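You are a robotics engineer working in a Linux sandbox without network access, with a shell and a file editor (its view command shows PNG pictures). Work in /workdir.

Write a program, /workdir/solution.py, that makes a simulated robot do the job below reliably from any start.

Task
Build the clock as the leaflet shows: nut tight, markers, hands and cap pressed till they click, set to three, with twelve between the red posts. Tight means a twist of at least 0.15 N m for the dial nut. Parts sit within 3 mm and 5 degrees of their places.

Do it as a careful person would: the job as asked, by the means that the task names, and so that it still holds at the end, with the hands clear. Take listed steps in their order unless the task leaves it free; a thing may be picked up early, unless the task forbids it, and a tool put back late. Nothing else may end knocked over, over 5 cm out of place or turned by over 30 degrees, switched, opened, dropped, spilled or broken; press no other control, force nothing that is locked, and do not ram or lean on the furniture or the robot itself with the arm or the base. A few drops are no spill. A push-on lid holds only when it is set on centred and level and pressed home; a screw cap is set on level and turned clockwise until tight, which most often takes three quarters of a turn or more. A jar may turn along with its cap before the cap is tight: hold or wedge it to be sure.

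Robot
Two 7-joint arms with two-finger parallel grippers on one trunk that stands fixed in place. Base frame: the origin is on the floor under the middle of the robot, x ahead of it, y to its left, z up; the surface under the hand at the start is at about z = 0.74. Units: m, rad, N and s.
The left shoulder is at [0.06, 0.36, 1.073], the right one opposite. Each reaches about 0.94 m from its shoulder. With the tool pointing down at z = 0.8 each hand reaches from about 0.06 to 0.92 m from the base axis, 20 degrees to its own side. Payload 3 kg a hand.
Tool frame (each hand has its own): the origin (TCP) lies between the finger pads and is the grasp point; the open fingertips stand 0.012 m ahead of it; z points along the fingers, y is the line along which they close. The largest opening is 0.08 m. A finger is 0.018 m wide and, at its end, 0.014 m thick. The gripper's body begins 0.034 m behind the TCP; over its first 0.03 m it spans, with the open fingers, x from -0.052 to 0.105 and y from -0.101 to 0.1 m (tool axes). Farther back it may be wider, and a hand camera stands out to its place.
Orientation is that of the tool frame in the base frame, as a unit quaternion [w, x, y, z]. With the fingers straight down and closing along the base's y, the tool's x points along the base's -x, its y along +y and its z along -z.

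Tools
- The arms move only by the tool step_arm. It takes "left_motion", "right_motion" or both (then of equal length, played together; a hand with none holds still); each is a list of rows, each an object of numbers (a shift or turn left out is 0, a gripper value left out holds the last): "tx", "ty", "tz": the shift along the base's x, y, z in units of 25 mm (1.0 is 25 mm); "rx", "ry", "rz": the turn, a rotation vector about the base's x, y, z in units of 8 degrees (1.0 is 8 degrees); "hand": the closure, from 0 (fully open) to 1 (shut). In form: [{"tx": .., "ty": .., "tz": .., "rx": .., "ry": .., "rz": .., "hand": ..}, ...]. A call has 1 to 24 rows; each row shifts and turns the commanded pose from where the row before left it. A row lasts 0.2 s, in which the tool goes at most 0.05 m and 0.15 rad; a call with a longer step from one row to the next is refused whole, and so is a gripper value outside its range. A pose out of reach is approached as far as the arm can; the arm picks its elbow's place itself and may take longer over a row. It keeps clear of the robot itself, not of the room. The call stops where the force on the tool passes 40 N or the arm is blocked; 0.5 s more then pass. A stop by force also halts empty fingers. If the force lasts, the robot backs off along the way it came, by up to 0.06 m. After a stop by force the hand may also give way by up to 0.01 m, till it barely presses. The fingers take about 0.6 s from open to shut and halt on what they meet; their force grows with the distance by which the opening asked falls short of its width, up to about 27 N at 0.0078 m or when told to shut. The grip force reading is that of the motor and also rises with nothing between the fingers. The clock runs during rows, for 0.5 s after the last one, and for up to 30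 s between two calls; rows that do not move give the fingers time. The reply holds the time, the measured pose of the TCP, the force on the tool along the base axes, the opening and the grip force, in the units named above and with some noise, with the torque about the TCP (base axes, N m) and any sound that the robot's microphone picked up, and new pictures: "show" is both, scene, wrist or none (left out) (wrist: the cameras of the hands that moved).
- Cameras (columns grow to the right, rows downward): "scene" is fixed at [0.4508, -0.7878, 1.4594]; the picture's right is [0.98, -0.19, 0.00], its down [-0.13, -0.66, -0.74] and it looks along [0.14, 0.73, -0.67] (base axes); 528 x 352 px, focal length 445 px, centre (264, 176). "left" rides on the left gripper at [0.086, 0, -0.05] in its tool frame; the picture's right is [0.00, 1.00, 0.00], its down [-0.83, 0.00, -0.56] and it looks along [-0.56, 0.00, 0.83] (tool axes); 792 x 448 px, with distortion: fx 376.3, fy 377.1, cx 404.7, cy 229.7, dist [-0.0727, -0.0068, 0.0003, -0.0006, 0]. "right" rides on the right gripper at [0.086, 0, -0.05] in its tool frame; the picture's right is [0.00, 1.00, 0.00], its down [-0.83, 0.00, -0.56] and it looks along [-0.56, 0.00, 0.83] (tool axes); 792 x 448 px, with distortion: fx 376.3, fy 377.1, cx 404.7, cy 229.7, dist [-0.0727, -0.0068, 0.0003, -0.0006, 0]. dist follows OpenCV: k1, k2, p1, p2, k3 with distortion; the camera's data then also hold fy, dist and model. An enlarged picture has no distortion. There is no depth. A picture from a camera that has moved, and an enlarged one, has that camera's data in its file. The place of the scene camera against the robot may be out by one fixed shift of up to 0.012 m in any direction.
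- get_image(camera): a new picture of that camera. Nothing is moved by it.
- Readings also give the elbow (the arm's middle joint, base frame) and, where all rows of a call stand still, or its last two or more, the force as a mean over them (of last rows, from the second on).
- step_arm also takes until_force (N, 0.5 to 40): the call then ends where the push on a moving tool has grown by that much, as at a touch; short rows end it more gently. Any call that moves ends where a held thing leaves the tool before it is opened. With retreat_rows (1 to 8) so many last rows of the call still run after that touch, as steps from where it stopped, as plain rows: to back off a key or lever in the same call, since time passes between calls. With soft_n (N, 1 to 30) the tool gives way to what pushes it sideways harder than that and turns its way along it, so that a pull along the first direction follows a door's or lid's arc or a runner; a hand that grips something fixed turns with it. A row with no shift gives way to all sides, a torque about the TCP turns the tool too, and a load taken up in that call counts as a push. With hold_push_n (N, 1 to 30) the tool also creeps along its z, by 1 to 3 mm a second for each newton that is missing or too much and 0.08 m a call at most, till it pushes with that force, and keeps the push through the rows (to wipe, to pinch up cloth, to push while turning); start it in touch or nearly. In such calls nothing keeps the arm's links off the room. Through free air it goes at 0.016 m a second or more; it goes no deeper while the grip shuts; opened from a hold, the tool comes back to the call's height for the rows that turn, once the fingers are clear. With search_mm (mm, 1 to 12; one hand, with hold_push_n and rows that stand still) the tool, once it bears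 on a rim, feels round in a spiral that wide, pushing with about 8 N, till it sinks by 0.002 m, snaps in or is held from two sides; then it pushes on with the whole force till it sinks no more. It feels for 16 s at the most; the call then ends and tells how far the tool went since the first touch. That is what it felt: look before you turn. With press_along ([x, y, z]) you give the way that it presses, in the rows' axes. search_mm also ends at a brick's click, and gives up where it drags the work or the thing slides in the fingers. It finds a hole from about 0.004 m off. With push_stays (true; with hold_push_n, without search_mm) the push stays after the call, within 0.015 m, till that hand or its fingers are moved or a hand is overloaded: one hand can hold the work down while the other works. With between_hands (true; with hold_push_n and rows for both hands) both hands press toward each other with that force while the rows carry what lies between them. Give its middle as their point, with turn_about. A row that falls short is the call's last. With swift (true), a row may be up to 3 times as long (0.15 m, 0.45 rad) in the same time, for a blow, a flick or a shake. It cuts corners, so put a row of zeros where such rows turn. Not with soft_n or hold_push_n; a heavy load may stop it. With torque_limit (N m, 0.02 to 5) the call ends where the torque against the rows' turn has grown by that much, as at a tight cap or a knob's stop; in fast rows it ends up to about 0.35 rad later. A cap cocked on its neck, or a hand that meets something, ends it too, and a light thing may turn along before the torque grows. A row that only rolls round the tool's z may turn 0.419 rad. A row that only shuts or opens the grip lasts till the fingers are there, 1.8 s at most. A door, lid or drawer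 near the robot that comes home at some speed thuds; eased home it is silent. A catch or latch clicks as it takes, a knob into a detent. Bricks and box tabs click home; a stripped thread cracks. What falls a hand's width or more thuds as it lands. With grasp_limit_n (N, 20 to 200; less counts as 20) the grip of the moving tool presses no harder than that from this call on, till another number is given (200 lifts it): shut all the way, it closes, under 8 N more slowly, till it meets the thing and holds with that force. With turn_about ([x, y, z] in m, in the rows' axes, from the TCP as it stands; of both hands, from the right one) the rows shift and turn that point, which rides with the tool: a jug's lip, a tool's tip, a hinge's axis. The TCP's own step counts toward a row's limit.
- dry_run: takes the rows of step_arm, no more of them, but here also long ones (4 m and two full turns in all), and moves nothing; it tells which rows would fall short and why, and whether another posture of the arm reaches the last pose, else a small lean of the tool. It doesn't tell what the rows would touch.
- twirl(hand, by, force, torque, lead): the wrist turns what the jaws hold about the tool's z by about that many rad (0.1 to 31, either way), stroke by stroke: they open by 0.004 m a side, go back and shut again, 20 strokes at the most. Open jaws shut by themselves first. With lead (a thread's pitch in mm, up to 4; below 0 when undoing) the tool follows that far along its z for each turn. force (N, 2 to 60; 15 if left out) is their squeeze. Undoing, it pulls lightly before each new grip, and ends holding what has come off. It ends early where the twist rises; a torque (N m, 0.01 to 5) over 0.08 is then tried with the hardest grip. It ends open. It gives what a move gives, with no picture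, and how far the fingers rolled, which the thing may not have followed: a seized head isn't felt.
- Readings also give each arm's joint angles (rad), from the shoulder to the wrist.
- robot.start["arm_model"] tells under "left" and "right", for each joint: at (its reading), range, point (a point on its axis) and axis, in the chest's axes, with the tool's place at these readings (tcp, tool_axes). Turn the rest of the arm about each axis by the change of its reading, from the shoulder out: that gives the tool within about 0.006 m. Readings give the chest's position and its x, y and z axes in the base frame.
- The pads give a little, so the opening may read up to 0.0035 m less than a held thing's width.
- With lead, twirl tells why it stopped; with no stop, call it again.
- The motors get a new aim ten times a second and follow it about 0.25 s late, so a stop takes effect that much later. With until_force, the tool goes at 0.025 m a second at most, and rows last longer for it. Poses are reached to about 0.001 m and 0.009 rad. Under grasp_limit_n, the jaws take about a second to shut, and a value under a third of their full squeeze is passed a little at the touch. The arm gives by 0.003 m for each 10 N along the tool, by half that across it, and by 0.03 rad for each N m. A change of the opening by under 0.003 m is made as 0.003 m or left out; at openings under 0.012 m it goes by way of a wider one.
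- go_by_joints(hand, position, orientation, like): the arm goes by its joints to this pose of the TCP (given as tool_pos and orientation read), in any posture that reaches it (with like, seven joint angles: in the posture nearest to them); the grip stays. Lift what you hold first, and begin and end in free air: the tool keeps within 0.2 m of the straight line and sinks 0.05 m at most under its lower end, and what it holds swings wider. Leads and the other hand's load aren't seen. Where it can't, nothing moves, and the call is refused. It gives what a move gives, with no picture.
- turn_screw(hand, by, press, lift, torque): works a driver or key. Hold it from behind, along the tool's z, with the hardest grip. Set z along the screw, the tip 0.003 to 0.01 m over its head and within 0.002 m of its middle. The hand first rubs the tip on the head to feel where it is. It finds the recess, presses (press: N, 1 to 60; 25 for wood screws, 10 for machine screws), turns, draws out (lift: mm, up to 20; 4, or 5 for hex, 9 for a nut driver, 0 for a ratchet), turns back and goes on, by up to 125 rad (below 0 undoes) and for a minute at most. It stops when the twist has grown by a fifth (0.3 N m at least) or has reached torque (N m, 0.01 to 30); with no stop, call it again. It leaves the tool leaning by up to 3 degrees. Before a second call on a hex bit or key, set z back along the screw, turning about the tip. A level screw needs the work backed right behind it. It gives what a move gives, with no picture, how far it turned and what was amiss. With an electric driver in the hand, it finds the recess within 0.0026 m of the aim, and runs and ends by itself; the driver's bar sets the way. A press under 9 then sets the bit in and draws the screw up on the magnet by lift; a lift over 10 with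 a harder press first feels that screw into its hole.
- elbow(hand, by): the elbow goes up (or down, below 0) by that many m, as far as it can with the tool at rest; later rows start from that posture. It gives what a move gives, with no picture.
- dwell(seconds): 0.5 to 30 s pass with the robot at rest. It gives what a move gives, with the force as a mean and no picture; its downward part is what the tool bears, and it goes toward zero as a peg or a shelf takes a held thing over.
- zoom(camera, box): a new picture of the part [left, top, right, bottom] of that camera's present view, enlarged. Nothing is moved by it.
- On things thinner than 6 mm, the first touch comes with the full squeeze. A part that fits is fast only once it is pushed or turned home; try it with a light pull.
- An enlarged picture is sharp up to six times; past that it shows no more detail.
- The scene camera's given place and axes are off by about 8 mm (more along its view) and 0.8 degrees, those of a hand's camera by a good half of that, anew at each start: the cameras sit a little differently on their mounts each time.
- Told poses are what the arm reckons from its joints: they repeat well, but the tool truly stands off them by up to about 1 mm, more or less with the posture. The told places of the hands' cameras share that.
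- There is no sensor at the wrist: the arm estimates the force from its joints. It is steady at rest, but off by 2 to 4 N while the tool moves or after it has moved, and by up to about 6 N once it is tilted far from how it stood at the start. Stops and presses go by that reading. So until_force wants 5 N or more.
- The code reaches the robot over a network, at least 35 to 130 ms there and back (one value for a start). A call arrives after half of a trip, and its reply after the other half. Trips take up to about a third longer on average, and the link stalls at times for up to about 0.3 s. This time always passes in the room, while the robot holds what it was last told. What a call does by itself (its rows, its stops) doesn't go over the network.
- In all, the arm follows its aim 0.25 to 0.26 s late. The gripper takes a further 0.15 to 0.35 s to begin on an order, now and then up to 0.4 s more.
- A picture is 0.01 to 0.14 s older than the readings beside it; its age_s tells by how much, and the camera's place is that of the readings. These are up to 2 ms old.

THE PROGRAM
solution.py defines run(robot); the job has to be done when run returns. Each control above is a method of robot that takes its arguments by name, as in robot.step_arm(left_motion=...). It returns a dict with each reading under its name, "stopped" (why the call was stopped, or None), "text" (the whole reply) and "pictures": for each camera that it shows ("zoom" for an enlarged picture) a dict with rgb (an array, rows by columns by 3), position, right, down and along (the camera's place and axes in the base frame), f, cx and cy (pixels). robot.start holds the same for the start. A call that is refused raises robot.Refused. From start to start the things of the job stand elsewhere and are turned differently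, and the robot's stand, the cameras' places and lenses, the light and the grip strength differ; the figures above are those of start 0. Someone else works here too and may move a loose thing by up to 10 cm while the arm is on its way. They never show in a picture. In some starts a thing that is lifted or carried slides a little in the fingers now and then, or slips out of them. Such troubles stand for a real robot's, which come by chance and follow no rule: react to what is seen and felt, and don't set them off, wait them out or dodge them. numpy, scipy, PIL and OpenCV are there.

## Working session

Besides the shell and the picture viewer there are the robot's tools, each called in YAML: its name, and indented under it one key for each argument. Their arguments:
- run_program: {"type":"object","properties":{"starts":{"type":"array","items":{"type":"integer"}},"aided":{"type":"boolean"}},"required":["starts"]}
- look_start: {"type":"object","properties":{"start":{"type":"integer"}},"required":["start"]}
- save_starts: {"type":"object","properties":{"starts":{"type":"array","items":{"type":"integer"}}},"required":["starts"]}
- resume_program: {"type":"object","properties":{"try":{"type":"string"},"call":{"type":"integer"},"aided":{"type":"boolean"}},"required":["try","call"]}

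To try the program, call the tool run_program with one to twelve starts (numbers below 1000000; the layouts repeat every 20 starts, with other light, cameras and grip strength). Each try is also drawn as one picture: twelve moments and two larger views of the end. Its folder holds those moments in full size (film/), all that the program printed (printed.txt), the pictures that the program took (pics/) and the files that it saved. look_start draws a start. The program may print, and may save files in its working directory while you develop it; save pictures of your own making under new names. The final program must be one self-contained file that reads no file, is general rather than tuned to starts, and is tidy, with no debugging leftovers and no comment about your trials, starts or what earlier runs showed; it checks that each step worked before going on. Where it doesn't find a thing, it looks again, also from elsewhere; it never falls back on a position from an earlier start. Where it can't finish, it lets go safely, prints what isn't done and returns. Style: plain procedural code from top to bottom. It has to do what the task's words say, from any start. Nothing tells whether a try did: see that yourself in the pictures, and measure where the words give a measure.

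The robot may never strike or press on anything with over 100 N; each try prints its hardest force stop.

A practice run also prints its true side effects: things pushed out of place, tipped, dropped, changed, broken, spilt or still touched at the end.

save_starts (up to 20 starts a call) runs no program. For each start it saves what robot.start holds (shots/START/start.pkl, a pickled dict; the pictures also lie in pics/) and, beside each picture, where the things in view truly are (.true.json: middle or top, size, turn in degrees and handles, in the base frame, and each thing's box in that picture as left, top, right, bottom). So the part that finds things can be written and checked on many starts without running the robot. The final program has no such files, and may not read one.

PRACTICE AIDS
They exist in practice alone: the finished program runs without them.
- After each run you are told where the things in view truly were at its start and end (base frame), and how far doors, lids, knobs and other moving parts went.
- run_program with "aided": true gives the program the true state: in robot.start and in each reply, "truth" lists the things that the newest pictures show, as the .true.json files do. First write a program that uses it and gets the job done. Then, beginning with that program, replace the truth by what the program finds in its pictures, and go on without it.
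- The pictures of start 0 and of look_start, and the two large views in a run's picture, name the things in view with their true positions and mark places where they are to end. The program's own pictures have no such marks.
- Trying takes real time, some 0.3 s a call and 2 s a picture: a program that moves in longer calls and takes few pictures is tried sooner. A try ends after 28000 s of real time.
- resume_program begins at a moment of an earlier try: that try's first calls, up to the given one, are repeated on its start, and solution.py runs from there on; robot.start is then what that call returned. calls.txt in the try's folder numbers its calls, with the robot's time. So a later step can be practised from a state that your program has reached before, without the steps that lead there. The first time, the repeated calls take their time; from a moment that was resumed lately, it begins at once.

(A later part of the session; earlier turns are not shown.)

```bash
cd /workdir && cat dev/p3_find.py
```

```text
# ---------------------------------------------------------------- finding things

def middle_of(part, pose):
    return place(pose, -part.height / 2 * UP)


def turned(pose, angles):
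    return [pose @ upright((0, 0, 0), angle) for angle in angles]


def tinted(tint, shades):
    """Which of these shades, given as the logarithms of red, green and blue, have this tint."""
    red, yellow = shades[..., 0] - shades[..., 1], shades[..., 1] - shades[..., 2]
    if tint == "red":
        return (red > 0.5) & (yellow < 0.35)
    if tint == "gold":
        return (yellow > 0.5) & (red < 0.55)
    return (np.abs(red) < 0.17) & (np.abs(yellow - 0.03) < 0.2)


def shades_at(view, points):
    pixels = project(view, points)
    return lookup(view.shade, pixels)[lookup(view.clear, pixels) > 0]


def tint_fits(view, name, pose):
    """Whether a good share of a part has its tint; the rest may glare or mirror what is near."""
    part = PARTS[name]
    radii = part.bore + np.array([0.3, 0.55, 0.8]) * (part.radius - part.bore)
    body = np.vstack([ring(radius, -share * part.height, 16) for radius in radii for share in (0.1, 0.5)])
    shades = shades_at(view, place(pose, body[:, :3]))
    around = shades_at(view, middle_of(part, pose) + ring(part.radius + 9 * MM, 0)[:, :3])
    if len(shades) < 10 or len(around) < 5:
        return False
    fitting, lighter = tinted(part.tint, shades), shades.mean(1) - np.percentile(around.mean(1), 80)
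    on_dark_case = name == "rubber washer" and apart(pose[:3, 3], W.movement[:3, 3]) < CASE_HALF
    if part.tint == "dark" and not on_dark_case:
        fitting &= lighter < -0.15
    if name == "large marker":
        fitting |= lighter > 0.15
    return fitting.mean() > 0.2


def find_patches(view, name, z):
    """The places at the height z where a picture has a patch of a part's tint and size, best first."""
    part = PARTS[name]
    points, shade, clear = plan_view(view, z, MM)
    shade = cv2.GaussianBlur(shade, (0, 0), 1)
    size = part.radius / MM
    alike = tinted(part.tint, shade) & (clear > 0)
    if part.tint == "dark":
        alike &= cv2.morphologyEx(shade.mean(2), cv2.MORPH_BLACKHAT, np.ones((4 * int(size) + 1,) * 2, np.uint8)) > 0.25
    alike = np.float32(alike)
    scores = cv2.GaussianBlur(alike, (0, 0), 0.6 * size) - cv2.GaussianBlur(alike, (0, 0), 1.5 * size)
    return peaks(points, scores, 0.28, 2 * int(size) + 1)


def flipped(part, pose):
    return pose @ frame(-part.height * UP, turn([np.pi, 0, 0]))


def resting_poses(part, middle):
    """The ways in which a part may lie with its middle at this point."""
    pose, pivot = frame(middle + part.height / 2 * UP), -part.height / 2 * UP
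    leans = (15, 30, 45, 60, 75, 90, 105) if part.height > 5 * MM else (12, 24, 36)
    return [pose, flipped(part, pose)] + [tipped(pose, lean * DEG * axis, pivot) for lean in leans
                                          for axis in heading(np.arange(0, 360, 15) * DEG)]


def aim_blade(views, part, pose, span=180):
    """Turns a hand about its hub, by up to so many degrees, to where the pictures show its blade. Also returns how well."""
    return search(views, partial(blade_outline, part), turned(pose, np.arange(-span, span + 1) * DEG), 0, 0.6 * MM)


def looks_like(views, name, pose):
    """Whether the part at a pose has this kind's tint and, if it is one of the clock's hands, not the other one's blade."""
    if name in HOURS and name != max(HOURS, key=lambda kind: aim_blade(views, PARTS[kind], pose)[1]):
        return False
    return any(tint_fits(view, name, pose) for view in views)


def spot_stray(view, part, rough):
    """Looks in one picture for a part in any attitude near a point. Returns its middle and how well it shows."""
    outline = partial(round_outline, without_blade(part))
    middle = middle_of(part, search([view], outline, resting_poses(part, rough)[::3], 10 * MM, MM)[0])
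    pose, score = search([view], outline, resting_poses(part, middle), 1.5 * MM, 0.5 * MM)
    return middle_of(part, pose), score


def evidence(views, outline, pose):
    """How many of an outline's points the pictures bear out, less a toll for each; unlike a share, it favours more detail."""
    return sum((likeness([view], outline, pose) - 0.3) * len(traced(view, outline, pose)[0]) for view in views)


def fit_stray(views, part, rough):
    """A part in any attitude near a point, from two pictures. Returns its pose and how well it shows."""
    outline, tries, fits = partial(fallen_outline, part), [], []
    middle = spot_stray(views[0], part, rough)[0]
    axes = [5 * unit(middle - views[0].camera[:3, 3]), 0.3 * views[0].camera[:3, 0]]
    for pose in resting_poses(part, middle):
        pose = search(views[:1], outline, [pose], 4 * MM, 0.5 * MM)[0]
        tries.append(search(views, outline, [pose], 4 * MM, 0.25 * MM, axes)[0])
    leaning_tries = sorted(tries, key=lambda pose: -evidence(views, outline, pose))[:8]
    for pose, lean in [(tries[0], 0.0), *((pose, 6 * DEG) for pose in leaning_tries)]:
        for reach in (MM, 0.6 * MM):
            pose = fit(views, outline, pose, doubts(MM, MM, lean=lean, axes=pose[:3, :3]), reach)[0]
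        fits += [pose, flipped(part, pose)]
    if len(part.blade):
        outline = partial(round_outline, part)
        fits = [aim_blade(views, part, pose)[0] for pose in fits]
        fits = [fit(views, outline, pose, doubts(MM, MM, 3 * DEG, 3 * DEG, axes=pose[:3, :3]), 0.6 * MM)[0] for pose in fits]
    best = max(fits, key=lambda pose: evidence(views, outline, pose) * (1.1 if abs(wrap(lean_of(pose), np.pi / 2)) < 4 * DEG else 1))
    return best, likeness(views, partial(round_outline, part), best)


def find_parts(view, name, z=None, least=0.55):
    """The poses of all upright parts of this kind that a picture shows, best first."""
    part, found = PARTS[name], []
    outline = partial(round_outline, part)
    z = W.table + part.top if z is None else z
    for centre in circles(view, z, part.radius - 0.4 * part.bevel)[:60]:
        pose = upright(centre)
        if not tint_fits(view, name, pose):
            continue
        if len(part.blade):
            pose = aim_blade([view], part, pose)[0]
        pose = search([view], outline, [pose], 2 * MM, 0.5 * MM)[0]
        doubt = part_doubts(part, MM, 0) + doubts(ray=along_ray(view, centre, W.mount_doubt[view.hand]))
        pose = fit([view], outline, pose, doubt)[0]
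        score = likeness([view], outline, pose)
        new = all(apart(pose[:3, 3], known[:3, 3]) > part.radius for _, known in found)
        if score > least and new and looks_like([view], name, pose):
            found.append((score, pose))
    W.scores = sorted([round(s, 2) for s, _ in found])[::-1]
    return [pose for _, pose in sorted(found, key=lambda item: -item[0])]


def find_panel(view, z):
    """The panel by its circle of holes, or None."""
    points, shade, clear = plan_view(view, z, MM)
    light = shade[..., 2]
    depth = cv2.morphologyEx(light, cv2.MORPH_BLACKHAT, np.ones((13, 13), np.uint8)) * clear
    holes = peaks(points, cv2.GaussianBlur(depth, (0, 0), 1.5), 0.5, 13)[:200]
    best, best_seen = None, 0.5
    for centre in holes:
        spokes = (holes - centre)[np.abs(np.linalg.norm(holes - centre, axis=1) - HOLE_CIRCLE) < 5 * MM]
        votes = np.exp(12j * bearing(spokes.T)).sum()
        if abs(votes) > 5:
            poses = turned(upright(centre, np.angle(votes) / 12), np.array([-30, 0, 30]) * DEG)
            pose = search([view], panel_outline, poses, 3 * MM, 1.5 * MM)[0]
            pose, seen = fit([view], panel_outline, pose, doubts(5 * MM, 10 * MM, 3 * DEG), 4 * MM)
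            if seen > best_seen:
                best, best_seen = pose, seen
    return best


def find_cradle(view):
    """The cradle by its red posts, with x toward the side between them, or None."""
    points, shade, clear = plan_view(view, W.table + 45 * MM, MM)
    red = np.float32((shade[..., 0] - shade[..., 1] > 0.6) & (shade[..., 1] - shade[..., 2] < 0.25)) * clear
    posts = peaks(points, cv2.GaussianBlur(red, (0, 0), 9), 0.45, 41)[:6]
    spacing, best, best_seen = POST[0] + POST[1], None, 0.45
    for a in posts:
        for b in posts:
            if abs(apart(a, b) - spacing) < 20 * MM:
                yaw = bearing(b - a) - np.pi / 2
                centre = np.r_[((a + b - spacing * heading(yaw)) / 2)[:2], W.table]
                poses = turned(upright(centre, yaw), np.arange(-5, 6) * DEG)
                pose = search([view], cradle_outline, poses, 14 * MM, MM)[0]
                pose, seen = fit([view], cradle_outline, pose, doubts(2 * MM, 2 * MM, 2 * DEG), 1.5 * MM)
                if seen > best_seen:
                    best, best_seen = pose, seen
    return best


def leaning(pose, angles, count=12):
    """A pose and the same one tipped by each angle to all sides, about the middle of the movement's case."""
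    middle = frame((0, 0, CASE_HEIGHT / 2))
    return [pose] + [pose @ middle @ frame(rotation=turn(angle * axis)) @ inverse(middle)
                     for angle in angles for axis in heading(np.arange(count) * 2 * np.pi / count)]


def find_movements(view):
    """Places where a dark case with a brass shaft over it may stand, best first."""
    points, shade, clear = plan_view(view, W.table + 20 * MM, MM)
    light = shade.mean(2)
    bright = cv2.dilate(cv2.GaussianBlur(light, (0, 0), 5), np.ones((91, 91), np.uint8))
    dark = np.float32((light < bright - 0.55) & (np.abs(shade[..., 0] - shade[..., 2]) < 0.22)) * clear
    scores = cv2.GaussianBlur(dark, (0, 0), 14) - cv2.GaussianBlur(dark, (0, 0), 45)
    found = []
    for centre in peaks(points, scores, 0.22, 51)[:5]:
        poses = turned(upright(np.r_[centre[:2], W.table + BOARD]), np.arange(0, 90, 5) * DEG)
        pose, score = search([view], case_outline, poses, 12 * MM, 2 * MM)
        if score > 0.3:
            found.append((score, pose))
    return [pose for _, pose in sorted(found, key=lambda item: -item[0])]


def fit_movement(views, rough):
    """The movement, level or tipped, with x toward its hanger, and the share of its outline that was seen."""
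    best, best_seen = rough, 0.0
    for lift in (-8 * MM, -2 * MM, 4 * MM):
        poses = leaning(frame(lift * UP) @ rough, np.arange(6, 32, 6) * DEG, 16)
        pose = search(views, case_outline, poses, 12 * MM, 2 * MM)[0]
        pose = search(views, case_outline, turned(pose, np.arange(0, 90, 3) * DEG), 4 * MM, 2 * MM)[0]
        pose = fit(views, case_outline, pose, doubts(3 * MM, 3 * MM, 5 * DEG, 5 * DEG), 5 * MM)[0]
        pose = search(views, movement_outline, turned(pose, np.arange(4) * np.pi / 2), 0, MM)[0]
        pose, seen = fit(views, movement_outline, pose, doubts(2 * MM, 2 * MM, 3 * DEG, 3 * DEG), 1.5 * MM)
        if seen > best_seen:
            best, best_seen = pose, seen
    return best, best_seen


# ---------------------------------------------------------------- calibrating the hand cameras

def solve_mount(views, outlines, marks, size_known):
    """The camera's true place on the hand, from upright round marks seen at several turns of the wrist.
    Returns the marks' true places and how closely the pictures agree."""
    def group(eye):
        return np.vstack([carried(frame(mark), outline(eye - mark)) for outline, mark in zip(outlines, marks)])

    def moved(x):
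        return marks + np.c_[x[7:].reshape(-1, 2), np.full(len(marks), x[6])]

    def misses(x):
        for view in views:
            view.camera = view.tool @ W.mount[hand] @ nudge(x)
        places = moved(x)
        off = [(project(view, places[index]) - pixel) / pixels_per_metre(view, places[index])
               for view, index, pixel in sightings]
        rise, growth = places[0, 2] - height, np.sqrt(places.var(0).sum()) - size
        known = [rise, 10 * growth] if size_known else [5 * rise]
        return np.r_[np.ravel(off), 1e-3 * x, known] / MM

    hand, size, height, spread = views[0].hand, np.sqrt(marks.var(0).sum()), marks[0, 2], np.inf
    for span in (24 * MM, 2 * MM):
        sightings = []
        for view in views:
            shift = search([view], group, [frame()], span, span / 12)[0][:3, 3]
            for index, (outline, mark) in enumerate(zip(outlines, marks)):
                pose = search([view], outline, [frame(mark + shift)], 2 * MM + span / 8, 0.5 * MM)[0]
                pose, seen = fit([view], outline, pose, doubts(2 * MM, ray=along_ray(view, mark, span / 2)))
                if seen > 0.6:
                    sightings.append((view, index, project(view, pose[:3, 3])))
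        if len(sightings) < 0.6 * len(views) * len(marks):
            return marks, np.inf
        x = least_squares(misses, np.zeros(7 + 2 * len(marks)), loss="soft_l1", f_scale=0.3, x_scale=MM).x
        spread = np.percentile(np.abs(misses(x)[:2 * len(sightings)]), 85) * MM
        marks = moved(x)
        W.mount[hand] = W.mount[hand] @ nudge(x)
    return marks, spread
```

```bash
cd /workdir; ls; ls dev; wc -l dev/p*.py; cat dev/build.sh; cat dev/r.sh; df -h . | tail -1
```

```text
__pycache__
dev
dev_ctx2
dev_ctx4
dev_ctx6
dev_ctx7
dev_ctx8
pics
runs
shots
solution.py
start0
tmp
ba.py
build.sh
collect.py
data.py
ed.py
geo.py
hook.py
l.sh
lib0.py
m.py
m2.py
mont.py
p1_base.py
p2_vision.py
p3_find.py
p4_handle.py
p5_movement.py
p6_parts.py
p6b_mount.py
p7_panel.py
p9_run.py
r.sh
s.sh
st.sh
t1.py
t10.py
t11.py
t12.py
t13.py
t14.py
t15.py
t16.py
t17.py
t18.py
t19.py
t2.py
t20.py
t21.py
t22.py
t23.py
t24.py
t25.py
t26.py
t27.py
t28.py
t29.py
t3.py
t30.py
t31.py
t32.py
t33.py
t34.py
t4.py
t5.py
t6.py
t7.py
t8.py
t9.py
th.py
util.py
x_probe.txt
x_scatter.txt
   413 dev/p1_base.py
   339 dev/p2_vision.py
   253 dev/p3_find.py
   192 dev/p4_handle.py
   140 dev/p5_movement.py
   360 dev/p6_parts.py
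   319 dev/p6b_mount.py
   199 dev/p7_panel.py
    91 dev/p9_run.py
  2306 total
#!/bin/bash
# usage: build.sh [LAST] [RESUME_DIR STEP]
cd /workdir
R=None; [ -n "$2" ] && R="('$2',$3)"
{ cat $(ls dev/p[0-9]*.py | LC_ALL=C sort); [ -f dev/x.py ] && cat dev/x.py; echo; echo "LAST=${1:-None}; RESUME=$R; VERBOSE=${V:-0}; KEEP=${K:-1}"; cat dev/hook.py; } > solution.py
python3 -m pyflakes solution.py 2>/dev/null | grep -v "redefinition\|imported but" ; python3 -m py_compile solution.py
[ -n "$2" ] && grep "== step $3 " runs/$2/log.txt
true
#!/bin/bash
# r.sh NNN : one line per run of a batch
for d in /workdir/runs/$1_*; do f=$d/log.txt
echo "$(basename $d): last $(grep '^== step' $f | tail -1 | cut -d' ' -f3) snaps $(grep -o snap $f | wc -l) pops $(grep -c 'pop' $f) 40N $(grep -c 'at 40 N' $f) top $(grep -c 'top press' $f) blades $(grep '   blade' $f | awk '{printf "%s ", $2}') minfinal $(grep '   final' $f | awk '{print $3}' | sort -n | head -1) twist $(grep '   twist' $f | awk '{printf "%s/%s ", $2,$3}')"
done
/dev/vda        252G   32G   50G  39% /
```

```bash
cd /workdir; cat dev/p1_base.py dev/p9_run.py
```

```text
"""Builds the poured clock: movement, rubber washer, panel, brass washer, nut, markers, hands, cap."""
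from functools import partial
from itertools import dropwhile, permutations
from types import SimpleNamespace

import cv2
import numpy as np
from scipy.ndimage import gaussian_filter1d, maximum_filter
from scipy.optimize import least_squares
from scipy.spatial.transform import Rotation

MM = 0.001
DEG = np.pi / 180
UP = np.array([0.0, 0.0, 1.0])
HANDS = ("left", "right")

# The robot. A tool pose is (x, y, z, yaw, lean about x, lean about y); yaw 0 has the camera toward the robot.
SIDE = {"left": 1, "right": -1}
TOOL_DOWN = np.diag([-1.0, 1.0, -1.0])
FULL_OPENING, LEAST_OPENING = 80 * MM, 0.6 * MM  # under the least, nothing is between the jaws
FINGERTIP = 12 * MM
HAND_POINTS = MM * np.array(  # in the tool's frame: its body, the box on its back, the camera and the wrist
    [(x, y, -34) for x in (-20, 0, 20) for y in np.linspace(-101, 101, 15)]
    + [(x, y, z) for x in (-52, -36) for y in (-30, 0, 30) for z in (-45, -65, -85)]
    + [(x, y, -46) for x in (72, 88, 105) for y in (-14, 14)]
    + [(x, y, z) for x in (-50, 50) for y in (-40, 0, 40) for z in (-105, -135, -165)])
TABLE_Z = 0.74

# The kit. Heights are above the table unless a name says otherwise.
BOARD = 9 * MM
CASE_HALF, CASE_HEIGHT = 27.5 * MM, 16.5 * MM
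SHAFT = ((4 * MM, 36.8 * MM), (2.35 * MM, 46 * MM), (1.35 * MM, 60 * MM))  # radius, top above the case's foot
HANGER = (46.5 * MM, 8.5 * MM, 2 * MM)  # reach from the shaft, half width, height above the case's foot
POCKET_FLOOR, POCKET_TOP, SEAT, GUIDE_TOP = 34.5 * MM, 39.6 * MM, 54 * MM, 63.5 * MM
POST = (74.2 * MM, 101 * MM)
PANEL_HALF, PANEL_THICKNESS, PANEL_ON_BLOCK = 90 * MM, 6 * MM, 55 * MM
HOLE_CIRCLE = 73 * MM
CLOCK_STEPS = MM * np.array([(103, 64), (82, 70), (67, 86), (14, 100)])  # half widths and heights that enclose the clock
NUT_PITCH, NUT_TWIST = 1 * MM, 0.24  # the twist in N m, with a margin over the 0.15 asked for
HOLE_RADIUS = {"large marker": 3.85 * MM, "small marker": 2.62 * MM, "shaft": 4.5 * MM}
SEATS = {"rubber washer": CASE_HEIGHT, "brass washer": 26.3 * MM, "dial nut": 28.3 * MM,  # above the case's foot
         "hour hand": 39.6 * MM, "minute hand": 48.2 * MM, "cap": 56.2 * MM}
HOURS = {"hour hand": 3, "minute hand": 12}
UNDER = {"hour hand": "dial nut", "minute hand": "hour hand", "cap": "minute hand"}


def round_part(radius, height, top, grip, tint, bore=0.0, bevel=0.0, dome=0.0, pin=(0, 0), blade=()):
    """Sizes in millimetres. top is the height of its top where it is laid out, grip how far the fingertips reach below that."""
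    return SimpleNamespace(radius=radius * MM, height=height * MM, top=top * MM, grip=grip * MM, tint=tint,
                           bore=bore * MM, bevel=bevel * MM, dome=dome * MM, pin_radius=pin[0] * MM,
                           pin=pin[1] * MM, blade=np.array(blade) * MM)


PARTS = {
    "rubber washer": round_part(13, 4, 20, 4.5, "dark", bore=4.4),
    "brass washer": round_part(11, 2, 18, 3.2, "gold", bore=4.4),
    "dial nut": round_part(11.4, 9, 18, 7.8, "grey", bore=4.3, bevel=0.75),
    "large marker": round_part(8, 9, 28, 7.8, "gold", bevel=0.8, pin=(3.7, 5)),
    "small marker": round_part(6, 9, 28, 7.8, "dark", bevel=0.8, pin=(2.45, 5)),
    "hour hand": round_part(7, 8, 17, 6.8, "gold", bore=2.6, blade=((12, 3.8), (32.2, 6.5), (45.3, 0.3))),
    "minute hand": round_part(7, 8, 17, 6.8, "gold", bore=1.6, blade=((12, 3), (46, 4.5), (64.8, 0.3))),
    "cap": round_part(6, 9, 18, 7.5, "red", dome=3),
}

W = SimpleNamespace()  # the robot and what is known so far


class Trouble(Exception):
    """A step did not go as planned."""


# ---------------------------------------------------------------- frames

def frame(position=(0, 0, 0), rotation=np.eye(3)):
    result = np.eye(4)
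    result[:3, :3], result[:3, 3] = rotation, position
    return result


def turn(vector):
    return Rotation.from_rotvec(vector).as_matrix()


def turn_vector(rotation):
    return Rotation.from_matrix(rotation).as_rotvec()


def upright(position, yaw=0.0):
    return frame(position, turn(yaw * UP))


def nudge(x):
    """The frame for three shifts and a rotation vector."""
    return frame(x[:3], turn(x[3:6]))


def place(pose, points):
    return np.asarray(points, float) @ pose[:3, :3].T + pose[:3, 3]


def inverse(pose):
    return np.linalg.inv(pose)


def heading(angle):
    return np.stack([np.cos(angle), np.sin(angle), np.zeros_like(angle)], -1)


def bearing(vector):
    return np.arctan2(vector[1], vector[0])


def lean_of(pose):
    return np.arccos(np.clip(pose[2, 2], -1, 1))


def tipped(pose, vector, pivot):
    """A pose turned by a rotation vector about one of its own points."""
    point = place(pose, pivot)
    return frame(point, turn(vector)) @ frame(-point) @ pose


def wrap(angle, period=2 * np.pi):
    return (angle + period / 2) % period - period / 2


def unit(vectors):
    return vectors / np.linalg.norm(vectors, axis=-1, keepdims=True)


def apart(a, b):
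    """Level distance between two points."""
    return float(np.hypot(a[0] - b[0], a[1] - b[1]))


def tool_frame(pose):
    return frame(pose[:3], turn([pose[4], pose[5], 0]) @ turn(pose[3] * UP) @ TOOL_DOWN)


def tool_pose(tool, near_yaw):
    """The inverse of tool_frame, with the yaw that lies nearest to near_yaw."""
    axis = np.cross(UP, -tool[:3, 2])
    lean = axis / np.sinc(np.arccos(np.clip(-tool[2, 2], -1, 1)) / np.pi)
    yaw = bearing((turn(-lean) @ tool[:3, :3] @ TOOL_DOWN)[:, 0])
    return np.r_[tool[:3, 3], near_yaw + wrap(yaw - near_yaw), lean[:2]]


def pose_at(position, yaw=0.0, pitch=0.0):
    """A tool pose; a pitch above zero makes the camera look more steeply down."""
    return np.r_[position, yaw, pitch * heading(yaw + np.pi / 2)[:2]]


def shifted(pose, shift):
    return pose + np.r_[shift, 0, 0, 0]


def raised(pose, by):
    return shifted(pose, by * UP)


# ---------------------------------------------------------------- moving

def listen(reply):
    """Follows by ear whether the part in work has clicked home, or has popped out again."""
    for line in reply["text"].splitlines():
        for word in line.replace(",", " ").split() if line.startswith("heard") else ():
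            W.clicked = {"snap": True, "click": True, "pop": False}.get(word, W.clicked)
    return reply


def note(reply):
    """Keeps a reply, and notices in it when a held thing has slipped. Low down, jaws that stay apart may be on the shaft."""
    before, held, W.reply, W.settled = W.reply, W.held, listen(reply), False
    if held is None or opening(held.hand) > held.least:
        return reply
    W.reply = listen(W.robot.dwell(seconds=1))
    position = reading(held.hand, "tool_pos")
    if opening(held.hand) > LEAST_OPENING and position[2] > W.table + CLOCK_STEPS[-1][1] + FINGERTIP:
        held.least, held.spoiled = LEAST_OPENING, True
        raise Trouble(f"the {held.name} has shifted in the fingers")
    W.held, W.lost = None, (position + before[held.hand + "_tool_pos"]) / 2
    raise Trouble(f"the {held.name} slipped out of the fingers")


def reading(hand, name):
    return np.array(W.reply[f"{hand}_{name}"])


def tool_now(hand):
    w, x, y, z = reading(hand, "orientation")
    return frame(reading(hand, "tool_pos"), Rotation.from_quat([x, y, z, w]).as_matrix())


def pose_now(hand):
    return tool_pose(tool_now(hand), W.aim[hand][3])


def opening(hand):
    return float(reading(hand, "grip_width"))


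def row(shift=np.zeros(3), spin=np.zeros(3)):
    values = np.r_[np.asarray(shift) / (25 * MM), np.asarray(spin) / (8 * DEG)]
    return dict(zip(("tx", "ty", "tz", "rx", "ry", "rz"), map(float, values)))


def play(paths, **options):
    """Runs the hands through lists of tool poses, one row each. Returns why it was stopped, or None."""
    count = len(next(iter(paths.values())))
    for first in range(0, count, 24):
        motions = {}
        for hand, path in paths.items():
            tools = [tool_frame(pose) for pose in [W.aim[hand], *path[first:first + 24]]]
            motions[hand + "_motion"] = [row(b[:3, 3] - a[:3, 3], turn_vector(b[:3, :3] @ a[:3, :3].T))
                                         for a, b in zip(tools, tools[1:])]
        stopped = note(W.robot.step_arm(**motions, **options))["stopped"]
        for hand, path in paths.items():
            done = path[first:first + 24]
            W.aim[hand] = np.array(done[len(done) // 2 if stopped else -1])
            if stopped:
                W.aim[hand] = pose_now(hand)
        if stopped:
            return stopped
    return None


def lines(goals, speed):
    """Straight paths from the present aims to the goals, all with the same number of rows."""
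    steps = 1
    for hand, goal in goals.items():
        change = goal - W.aim[hand]
        steps = max(steps, np.linalg.norm(change[:3]) / (0.2 * speed),
                    (abs(change[3]) + np.linalg.norm(change[4:])) / 0.14)
    return {hand: list(np.linspace(W.aim[hand], goal, int(np.ceil(steps)) + 1)[1:]) for hand, goal in goals.items()}


def move_hands(goals, speed=0.2):
    """A move through free air. The arm lands up to half a millimetre off its aim, so the aim is averaged."""
    stopped = play(lines(goals, speed))
    if stopped:
        raise Trouble(f"a move was stopped: {stopped}")
    for hand, goal in goals.items():
        error = pose_now(hand) - goal
        if np.linalg.norm(error[:3]) > 6 * MM:
            W.aim[hand] = goal + error
            raise Trouble(f"the {hand} hand fell short of its goal")
        W.aim[hand] = goal + 0.3 * error


def move(hand, goal, speed=0.2):
    move_hands({hand: goal}, speed)


def lift(hand, by, speed=0.1):
    """Straight up from a touch or a press, after which the aim is no longer known."""
    play(lines({hand: raised(W.aim[hand], by)}, speed))
    W.aim[hand] = pose_now(hand)


def set_jaws(hand, width, force=200):
    """A stop by force halts the fingers, so the order is then given again."""
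    closure = float(np.clip(1 - width / FULL_OPENING, 0, 1))
    for _ in range(3):
        if not note(W.robot.step_arm(**{hand + "_motion": [{"hand": closure}]}, grasp_limit_n=force))["stopped"]:
            return
        W.aim[hand] = pose_now(hand)


def rest(seconds=0.5):
    note(W.robot.dwell(seconds=seconds))
    W.settled = True


def shoulder(hand):
    return np.array([0.06, 0.36 * SIDE[hand], 1.073])


def azimuth(hand, pose):
    return bearing(pose[:3] - shoulder(hand))


def follow_wrist(hand):
    """Takes up the tool's pose after the arm has gone its own way."""
    W.aim[hand][3] = SIDE[hand] * reading(hand, "joint angles")[6] + azimuth(hand, W.aim[hand])
    W.aim[hand] = pose_now(hand)


def spare_reach(hand, pose):
    """How much farther the arm could stretch at this tool pose."""
    axis = tool_frame(pose)[:3, 2]
    offset = pose[:3] - 0.207 * axis - shoulder(hand)
    along = offset @ axis
    return 0.719 - np.hypot(along, np.linalg.norm(offset - along * axis) - 0.088)


def cramped(hand, pose, margin=0.0):
    """By how much the wrist is too near the shoulder at this tool pose. The elbow then cannot fold and swings outward."""
    return max(0.0, 0.31 + margin - apart(pose[:3] - 0.207 * tool_frame(pose)[:3, 2], shoulder(hand)))


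def roomy(hand, pose):
    """The tool pose shifted away from the shoulder as far as the elbow needs."""
    return shifted(pose, cramped(hand, pose) * heading(azimuth(hand, pose)))


def spare_roll(hand, pose):
    """How far the last wrist joint stays from its stops at this tool pose."""
    roll = SIDE[hand] * (pose[3] - azimuth(hand, pose))
    return min(119 * DEG - roll, roll + 209 * DEG)


# ---------------------------------------------------------------- cameras

def told_camera(picture):
    axes = np.array([picture["right"], picture["down"], picture["along"]]).T
    return frame(picture["position"], Rotation.from_matrix(axes).as_matrix())


def project(view, points):
    seen = (np.asarray(points) - view.camera[:3, 3]) @ view.camera[:3, :3]
    return seen[..., :2] / np.maximum(seen[..., 2:], 1e-3) * view.f + view.centre


def on_level(view, pixels, z):
    """Where the rays through these pixels meet the height z."""
    slopes = (np.asarray(pixels) - view.centre) / view.f
    rays = np.concatenate([slopes, np.ones_like(slopes[..., :1])], -1) @ view.camera[:3, :3].T
    return view.camera[:3, 3] + rays * (z - view.camera[2, 3]) / rays[..., 2:]


def hide(view, corners):
    """Marks the part of a view that a convex body with these corners covers."""
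    hull = cv2.convexHull(np.clip(project(view, corners), -2e4, 2e4).astype(np.int32))
    cv2.fillConvexPoly(view.clear, hull, 0)


def make_view(hand, picture, rgb, f, centre, clear):
    """A picture with its calibrated camera, the tool's frame at that moment and the fingers masked."""
    tool = frame(reading(hand, "tool_pos"), (told_camera(picture) @ inverse(W.told_mount[hand]))[:3, :3])
    view = SimpleNamespace(hand=hand, shade=np.log(rgb.astype(np.float32) + 16), clear=clear, fields={},
                           f=f, centre=np.array(centre), tool=tool, camera=tool @ W.mount[hand])
    half, margin = opening(hand) / 2, W.mount_doubt[hand]
    for side in (-1, 1):
        for sections in (((0.012, 0, 0.014), (-0.006, 0, 0.014)), ((-0.006, 0.005, 0.014), (-0.03, 0.013, 0.03))):
            hide(view, place(tool, [(x * (0.0095 + margin), side * (half + y), z + margin) for x in (-1, 1)
                                    for z, inner, outer in sections for y in (inner - margin / 4, outer + margin)]))
    return view


def enlarge(hand, box):
    if not W.settled:
        rest()
    return listen(W.robot.zoom(camera=hand, box=[float(edge) for edge in box]))["pictures"]["zoom"]


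def close_view(hand, points, margin):
    """An enlarged picture that holds these points with a margin around them."""
    lens = W.lens[hand]
    seen = place(inverse(tool_now(hand) @ W.mount[hand]), np.atleast_2d(points))
    slopes = seen[:, :2] / seen[:, 2:]
    square = (slopes ** 2).sum(1, keepdims=True).clip(0, 2)
    pixels = slopes * (1 + lens.k1 * square + lens.k2 * square ** 2) * lens.f + lens.centre
    spread = margin * lens.f / seen[:, 2:] * np.sqrt(1 + square)
    low, high = (pixels - spread).min(0), (pixels + spread).max(0)
    size = lens.size * np.clip(((high - low) / lens.size).max(), 1 / 6, 1)
    corner = np.clip((low + high - size) / 2, 0, lens.size - size)
    picture = enlarge(hand, np.r_[corner, corner + size])
    rgb = picture["rgb"]
    centre = (picture["cx"] - 0.5, picture["cy"] - 0.5)
    return make_view(hand, picture, rgb, picture["f"], centre, np.ones(rgb.shape[:2], np.uint8))


def wide_view(hand):
    """The camera's whole field at twice its resolution, blended from four enlarged pictures."""
    lens = W.lens[hand]
    f, size, centre = 2 * lens.f, tuple(int(n) for n in 2.1 * lens.size), 2.1 * lens.centre
    total, weights = np.zeros((size[1], size[0], 3), np.float32), np.zeros(size[::-1], np.float32)
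    for corner in np.array([(0, 0), (0.46, 0), (0, 0.46), (0.46, 0.46)]):
        picture = enlarge(hand, np.r_[corner * lens.size, (corner + 0.54) * lens.size])
        scale = f / picture["f"]
        warp = np.c_[scale * np.eye(2), centre - scale * np.array([picture["cx"] - 0.5, picture["cy"] - 0.5])]
        inside = np.pad(np.ones(np.array(picture["rgb"].shape[:2]) - 4, np.uint8), 2)
        weight = cv2.warpAffine(cv2.distanceTransform(inside, cv2.DIST_L1, 3), warp, size)
        tile = cv2.warpAffine(picture["rgb"], warp, size).astype(np.float32)
        shared = (weight > 1) & (weights > 1)
        if shared.any():
            tile *= (total[shared] / weights[shared, None]).sum(0) / tile[shared].sum(0)
        total += tile * weight[..., None]
        weights += weight
    rgb = total / np.maximum(weights, 1e-6)[..., None]
    return make_view(hand, picture, rgb, f, centre, (weights > 1).astype(np.uint8))


def viewpoint(hand, target, distance, yaw=0.0, pitch=0.0):
    """The tool pose that has the target in the middle of the hand's picture."""
    pose = pose_at(np.zeros(3), yaw, pitch)
    pose[:3] = target - place(tool_frame(pose) @ W.mount[hand], [0, 0, distance])
    return pose


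def begin(robot):
    W.robot, W.reply, W.settled, W.clicked, W.table, W.pushed = robot, robot.start, False, False, TABLE_Z, 0.0
    W.cradle = W.movement = W.panel = W.held = W.lost = W.taken = W.examined = None
    W.views, W.failed_grips, W.homes, W.filled, W.panel_seated = [], [], {}, set(), False
    W.aim, W.lens, W.told_mount, W.mount, W.mount_doubt = {}, {}, {}, {}, {}
    for hand in HANDS:
        picture = robot.start["pictures"][hand]
        W.aim[hand] = tool_pose(tool_now(hand), 0.0)
        W.lens[hand] = SimpleNamespace(f=picture["f"], centre=np.array([picture["cx"], picture["cy"]]),
                                       k1=picture["dist"][0], k2=picture["dist"][1],
                                       size=np.array(picture["rgb"].shape[1::-1], float))
        W.told_mount[hand] = inverse(tool_now(hand)) @ told_camera(picture)
        W.mount[hand], W.mount_doubt[hand] = W.told_mount[hand], 8 * MM


# ---------------------------------------------------------------- the job

def lift_hands():
    """Takes both hands up; one that holds nothing opens first."""
    rest()
    for hand in HANDS:
        follow_wrist(hand)
        if W.aim[hand][2] < W.table + CARRY - 3 * MM and (W.held is None or W.held.hand != hand):
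            set_jaws(hand, min(opening(hand) + 8 * MM, FULL_OPENING))
        rise(hand)
        if np.abs(W.aim[hand][4:]).max() > 30 * DEG:
            move(hand, roomy(hand, pose_at(W.aim[hand][:3], W.aim[hand][3])))


def regroup():
    """After a trouble: the hands up, and a fresh look at where the clock stands."""
    W.views.clear()
    lift_hands()
    if W.cradle is not None:
        measure_cradle(W.held.hand if W.held else hand_for(W.cradle[:3, 3] + 0.1 * UP))


def inspect_clock():
    """Checks from above that the markers and the cap are in their places and that the hands show three o'clock."""
    view = view_dial(hand_for(shaft_point(SHAFT[-1][1])), [(0, 40, -40)[W.attempt % 3] * DEG])
    for name, foot in [(hole_kind(hour), hole_point(hour)) for hour in range(12)] + [("cap", seat_point("cap"))]:
        part = PARTS[name]
        score = search([view], partial(round_outline, part), [upright(foot + part.height * UP)], 2 * MM, 0.5 * MM)[1]
        print("   final", name[:3], round(score, 2))
        if score < 0.35:
            raise Trouble(f"a {name} is not in its place")
    for name, hour in HOURS.items():
        error = abs(blade_error(view, name))
        print(f"The {name} is {error / DEG:.1f} degrees off {hour}.")
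        if error > 5 * DEG:
            raise Trouble(f"the {name} does not point to {hour}")


def persist(name, step):
    """Tries a step until it has worked. Returns whether it has."""
    W.clicked = False
    for W.attempt in range(6):
        try:
            if W.attempt:
                regroup()
            step()
            return True
        except (Trouble, W.robot.Refused) as trouble:
            print(f"TROUBLE {name}: {trouble}")
    return False


STEPS = [("calibrating the right camera", partial(calibrate, "right")),
         ("calibrating the left camera", partial(calibrate, "left")),
         ("movement", seat_movement),
         ("rubber washer", partial(fit_washer, "rubber washer")),
         ("panel", seat_panel),
         ("brass washer", partial(fit_washer, "brass washer")),
         ("dial nut", tighten_nut),
         *[(f"large marker {count + 1}", partial(set_marker, "large marker")) for count in range(4)],
         *[(f"small marker {count + 1}", partial(set_marker, "small marker")) for count in range(8)],
         ("hour hand", partial(fit_hand, "hour hand", "right")),
         ("minute hand", partial(fit_hand, "minute hand", "left")),
         ("cap", fit_cap),
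         ("last look at the clock", inspect_clock)]


def stand_back():
    """Sets down what a hand may still hold, and takes both hands away from the clock."""
    def free_hand():
        if W.held is not None and W.held.name == "movement":
            touch_down(W.held.hand, W.table + FINGERTIP + CASE_HEIGHT, step=4 * MM)
            let_go()
        elif W.held is not None:
            set_down()

    for action in (free_hand, free_hand, lift_hands, partial(park, "left"), partial(park, "right")):
        try:
            action()
        except (Trouble, W.robot.Refused) as trouble:
            print(f"While standing back: {trouble}")


def run(robot):
    begin(robot)
    undone = [name for name, _ in dropwhile(lambda step: persist(*step), STEPS)]
    stand_back()
    print("Not done: " + ", ".join(undone) if undone else "The clock is built and set to three.")
```

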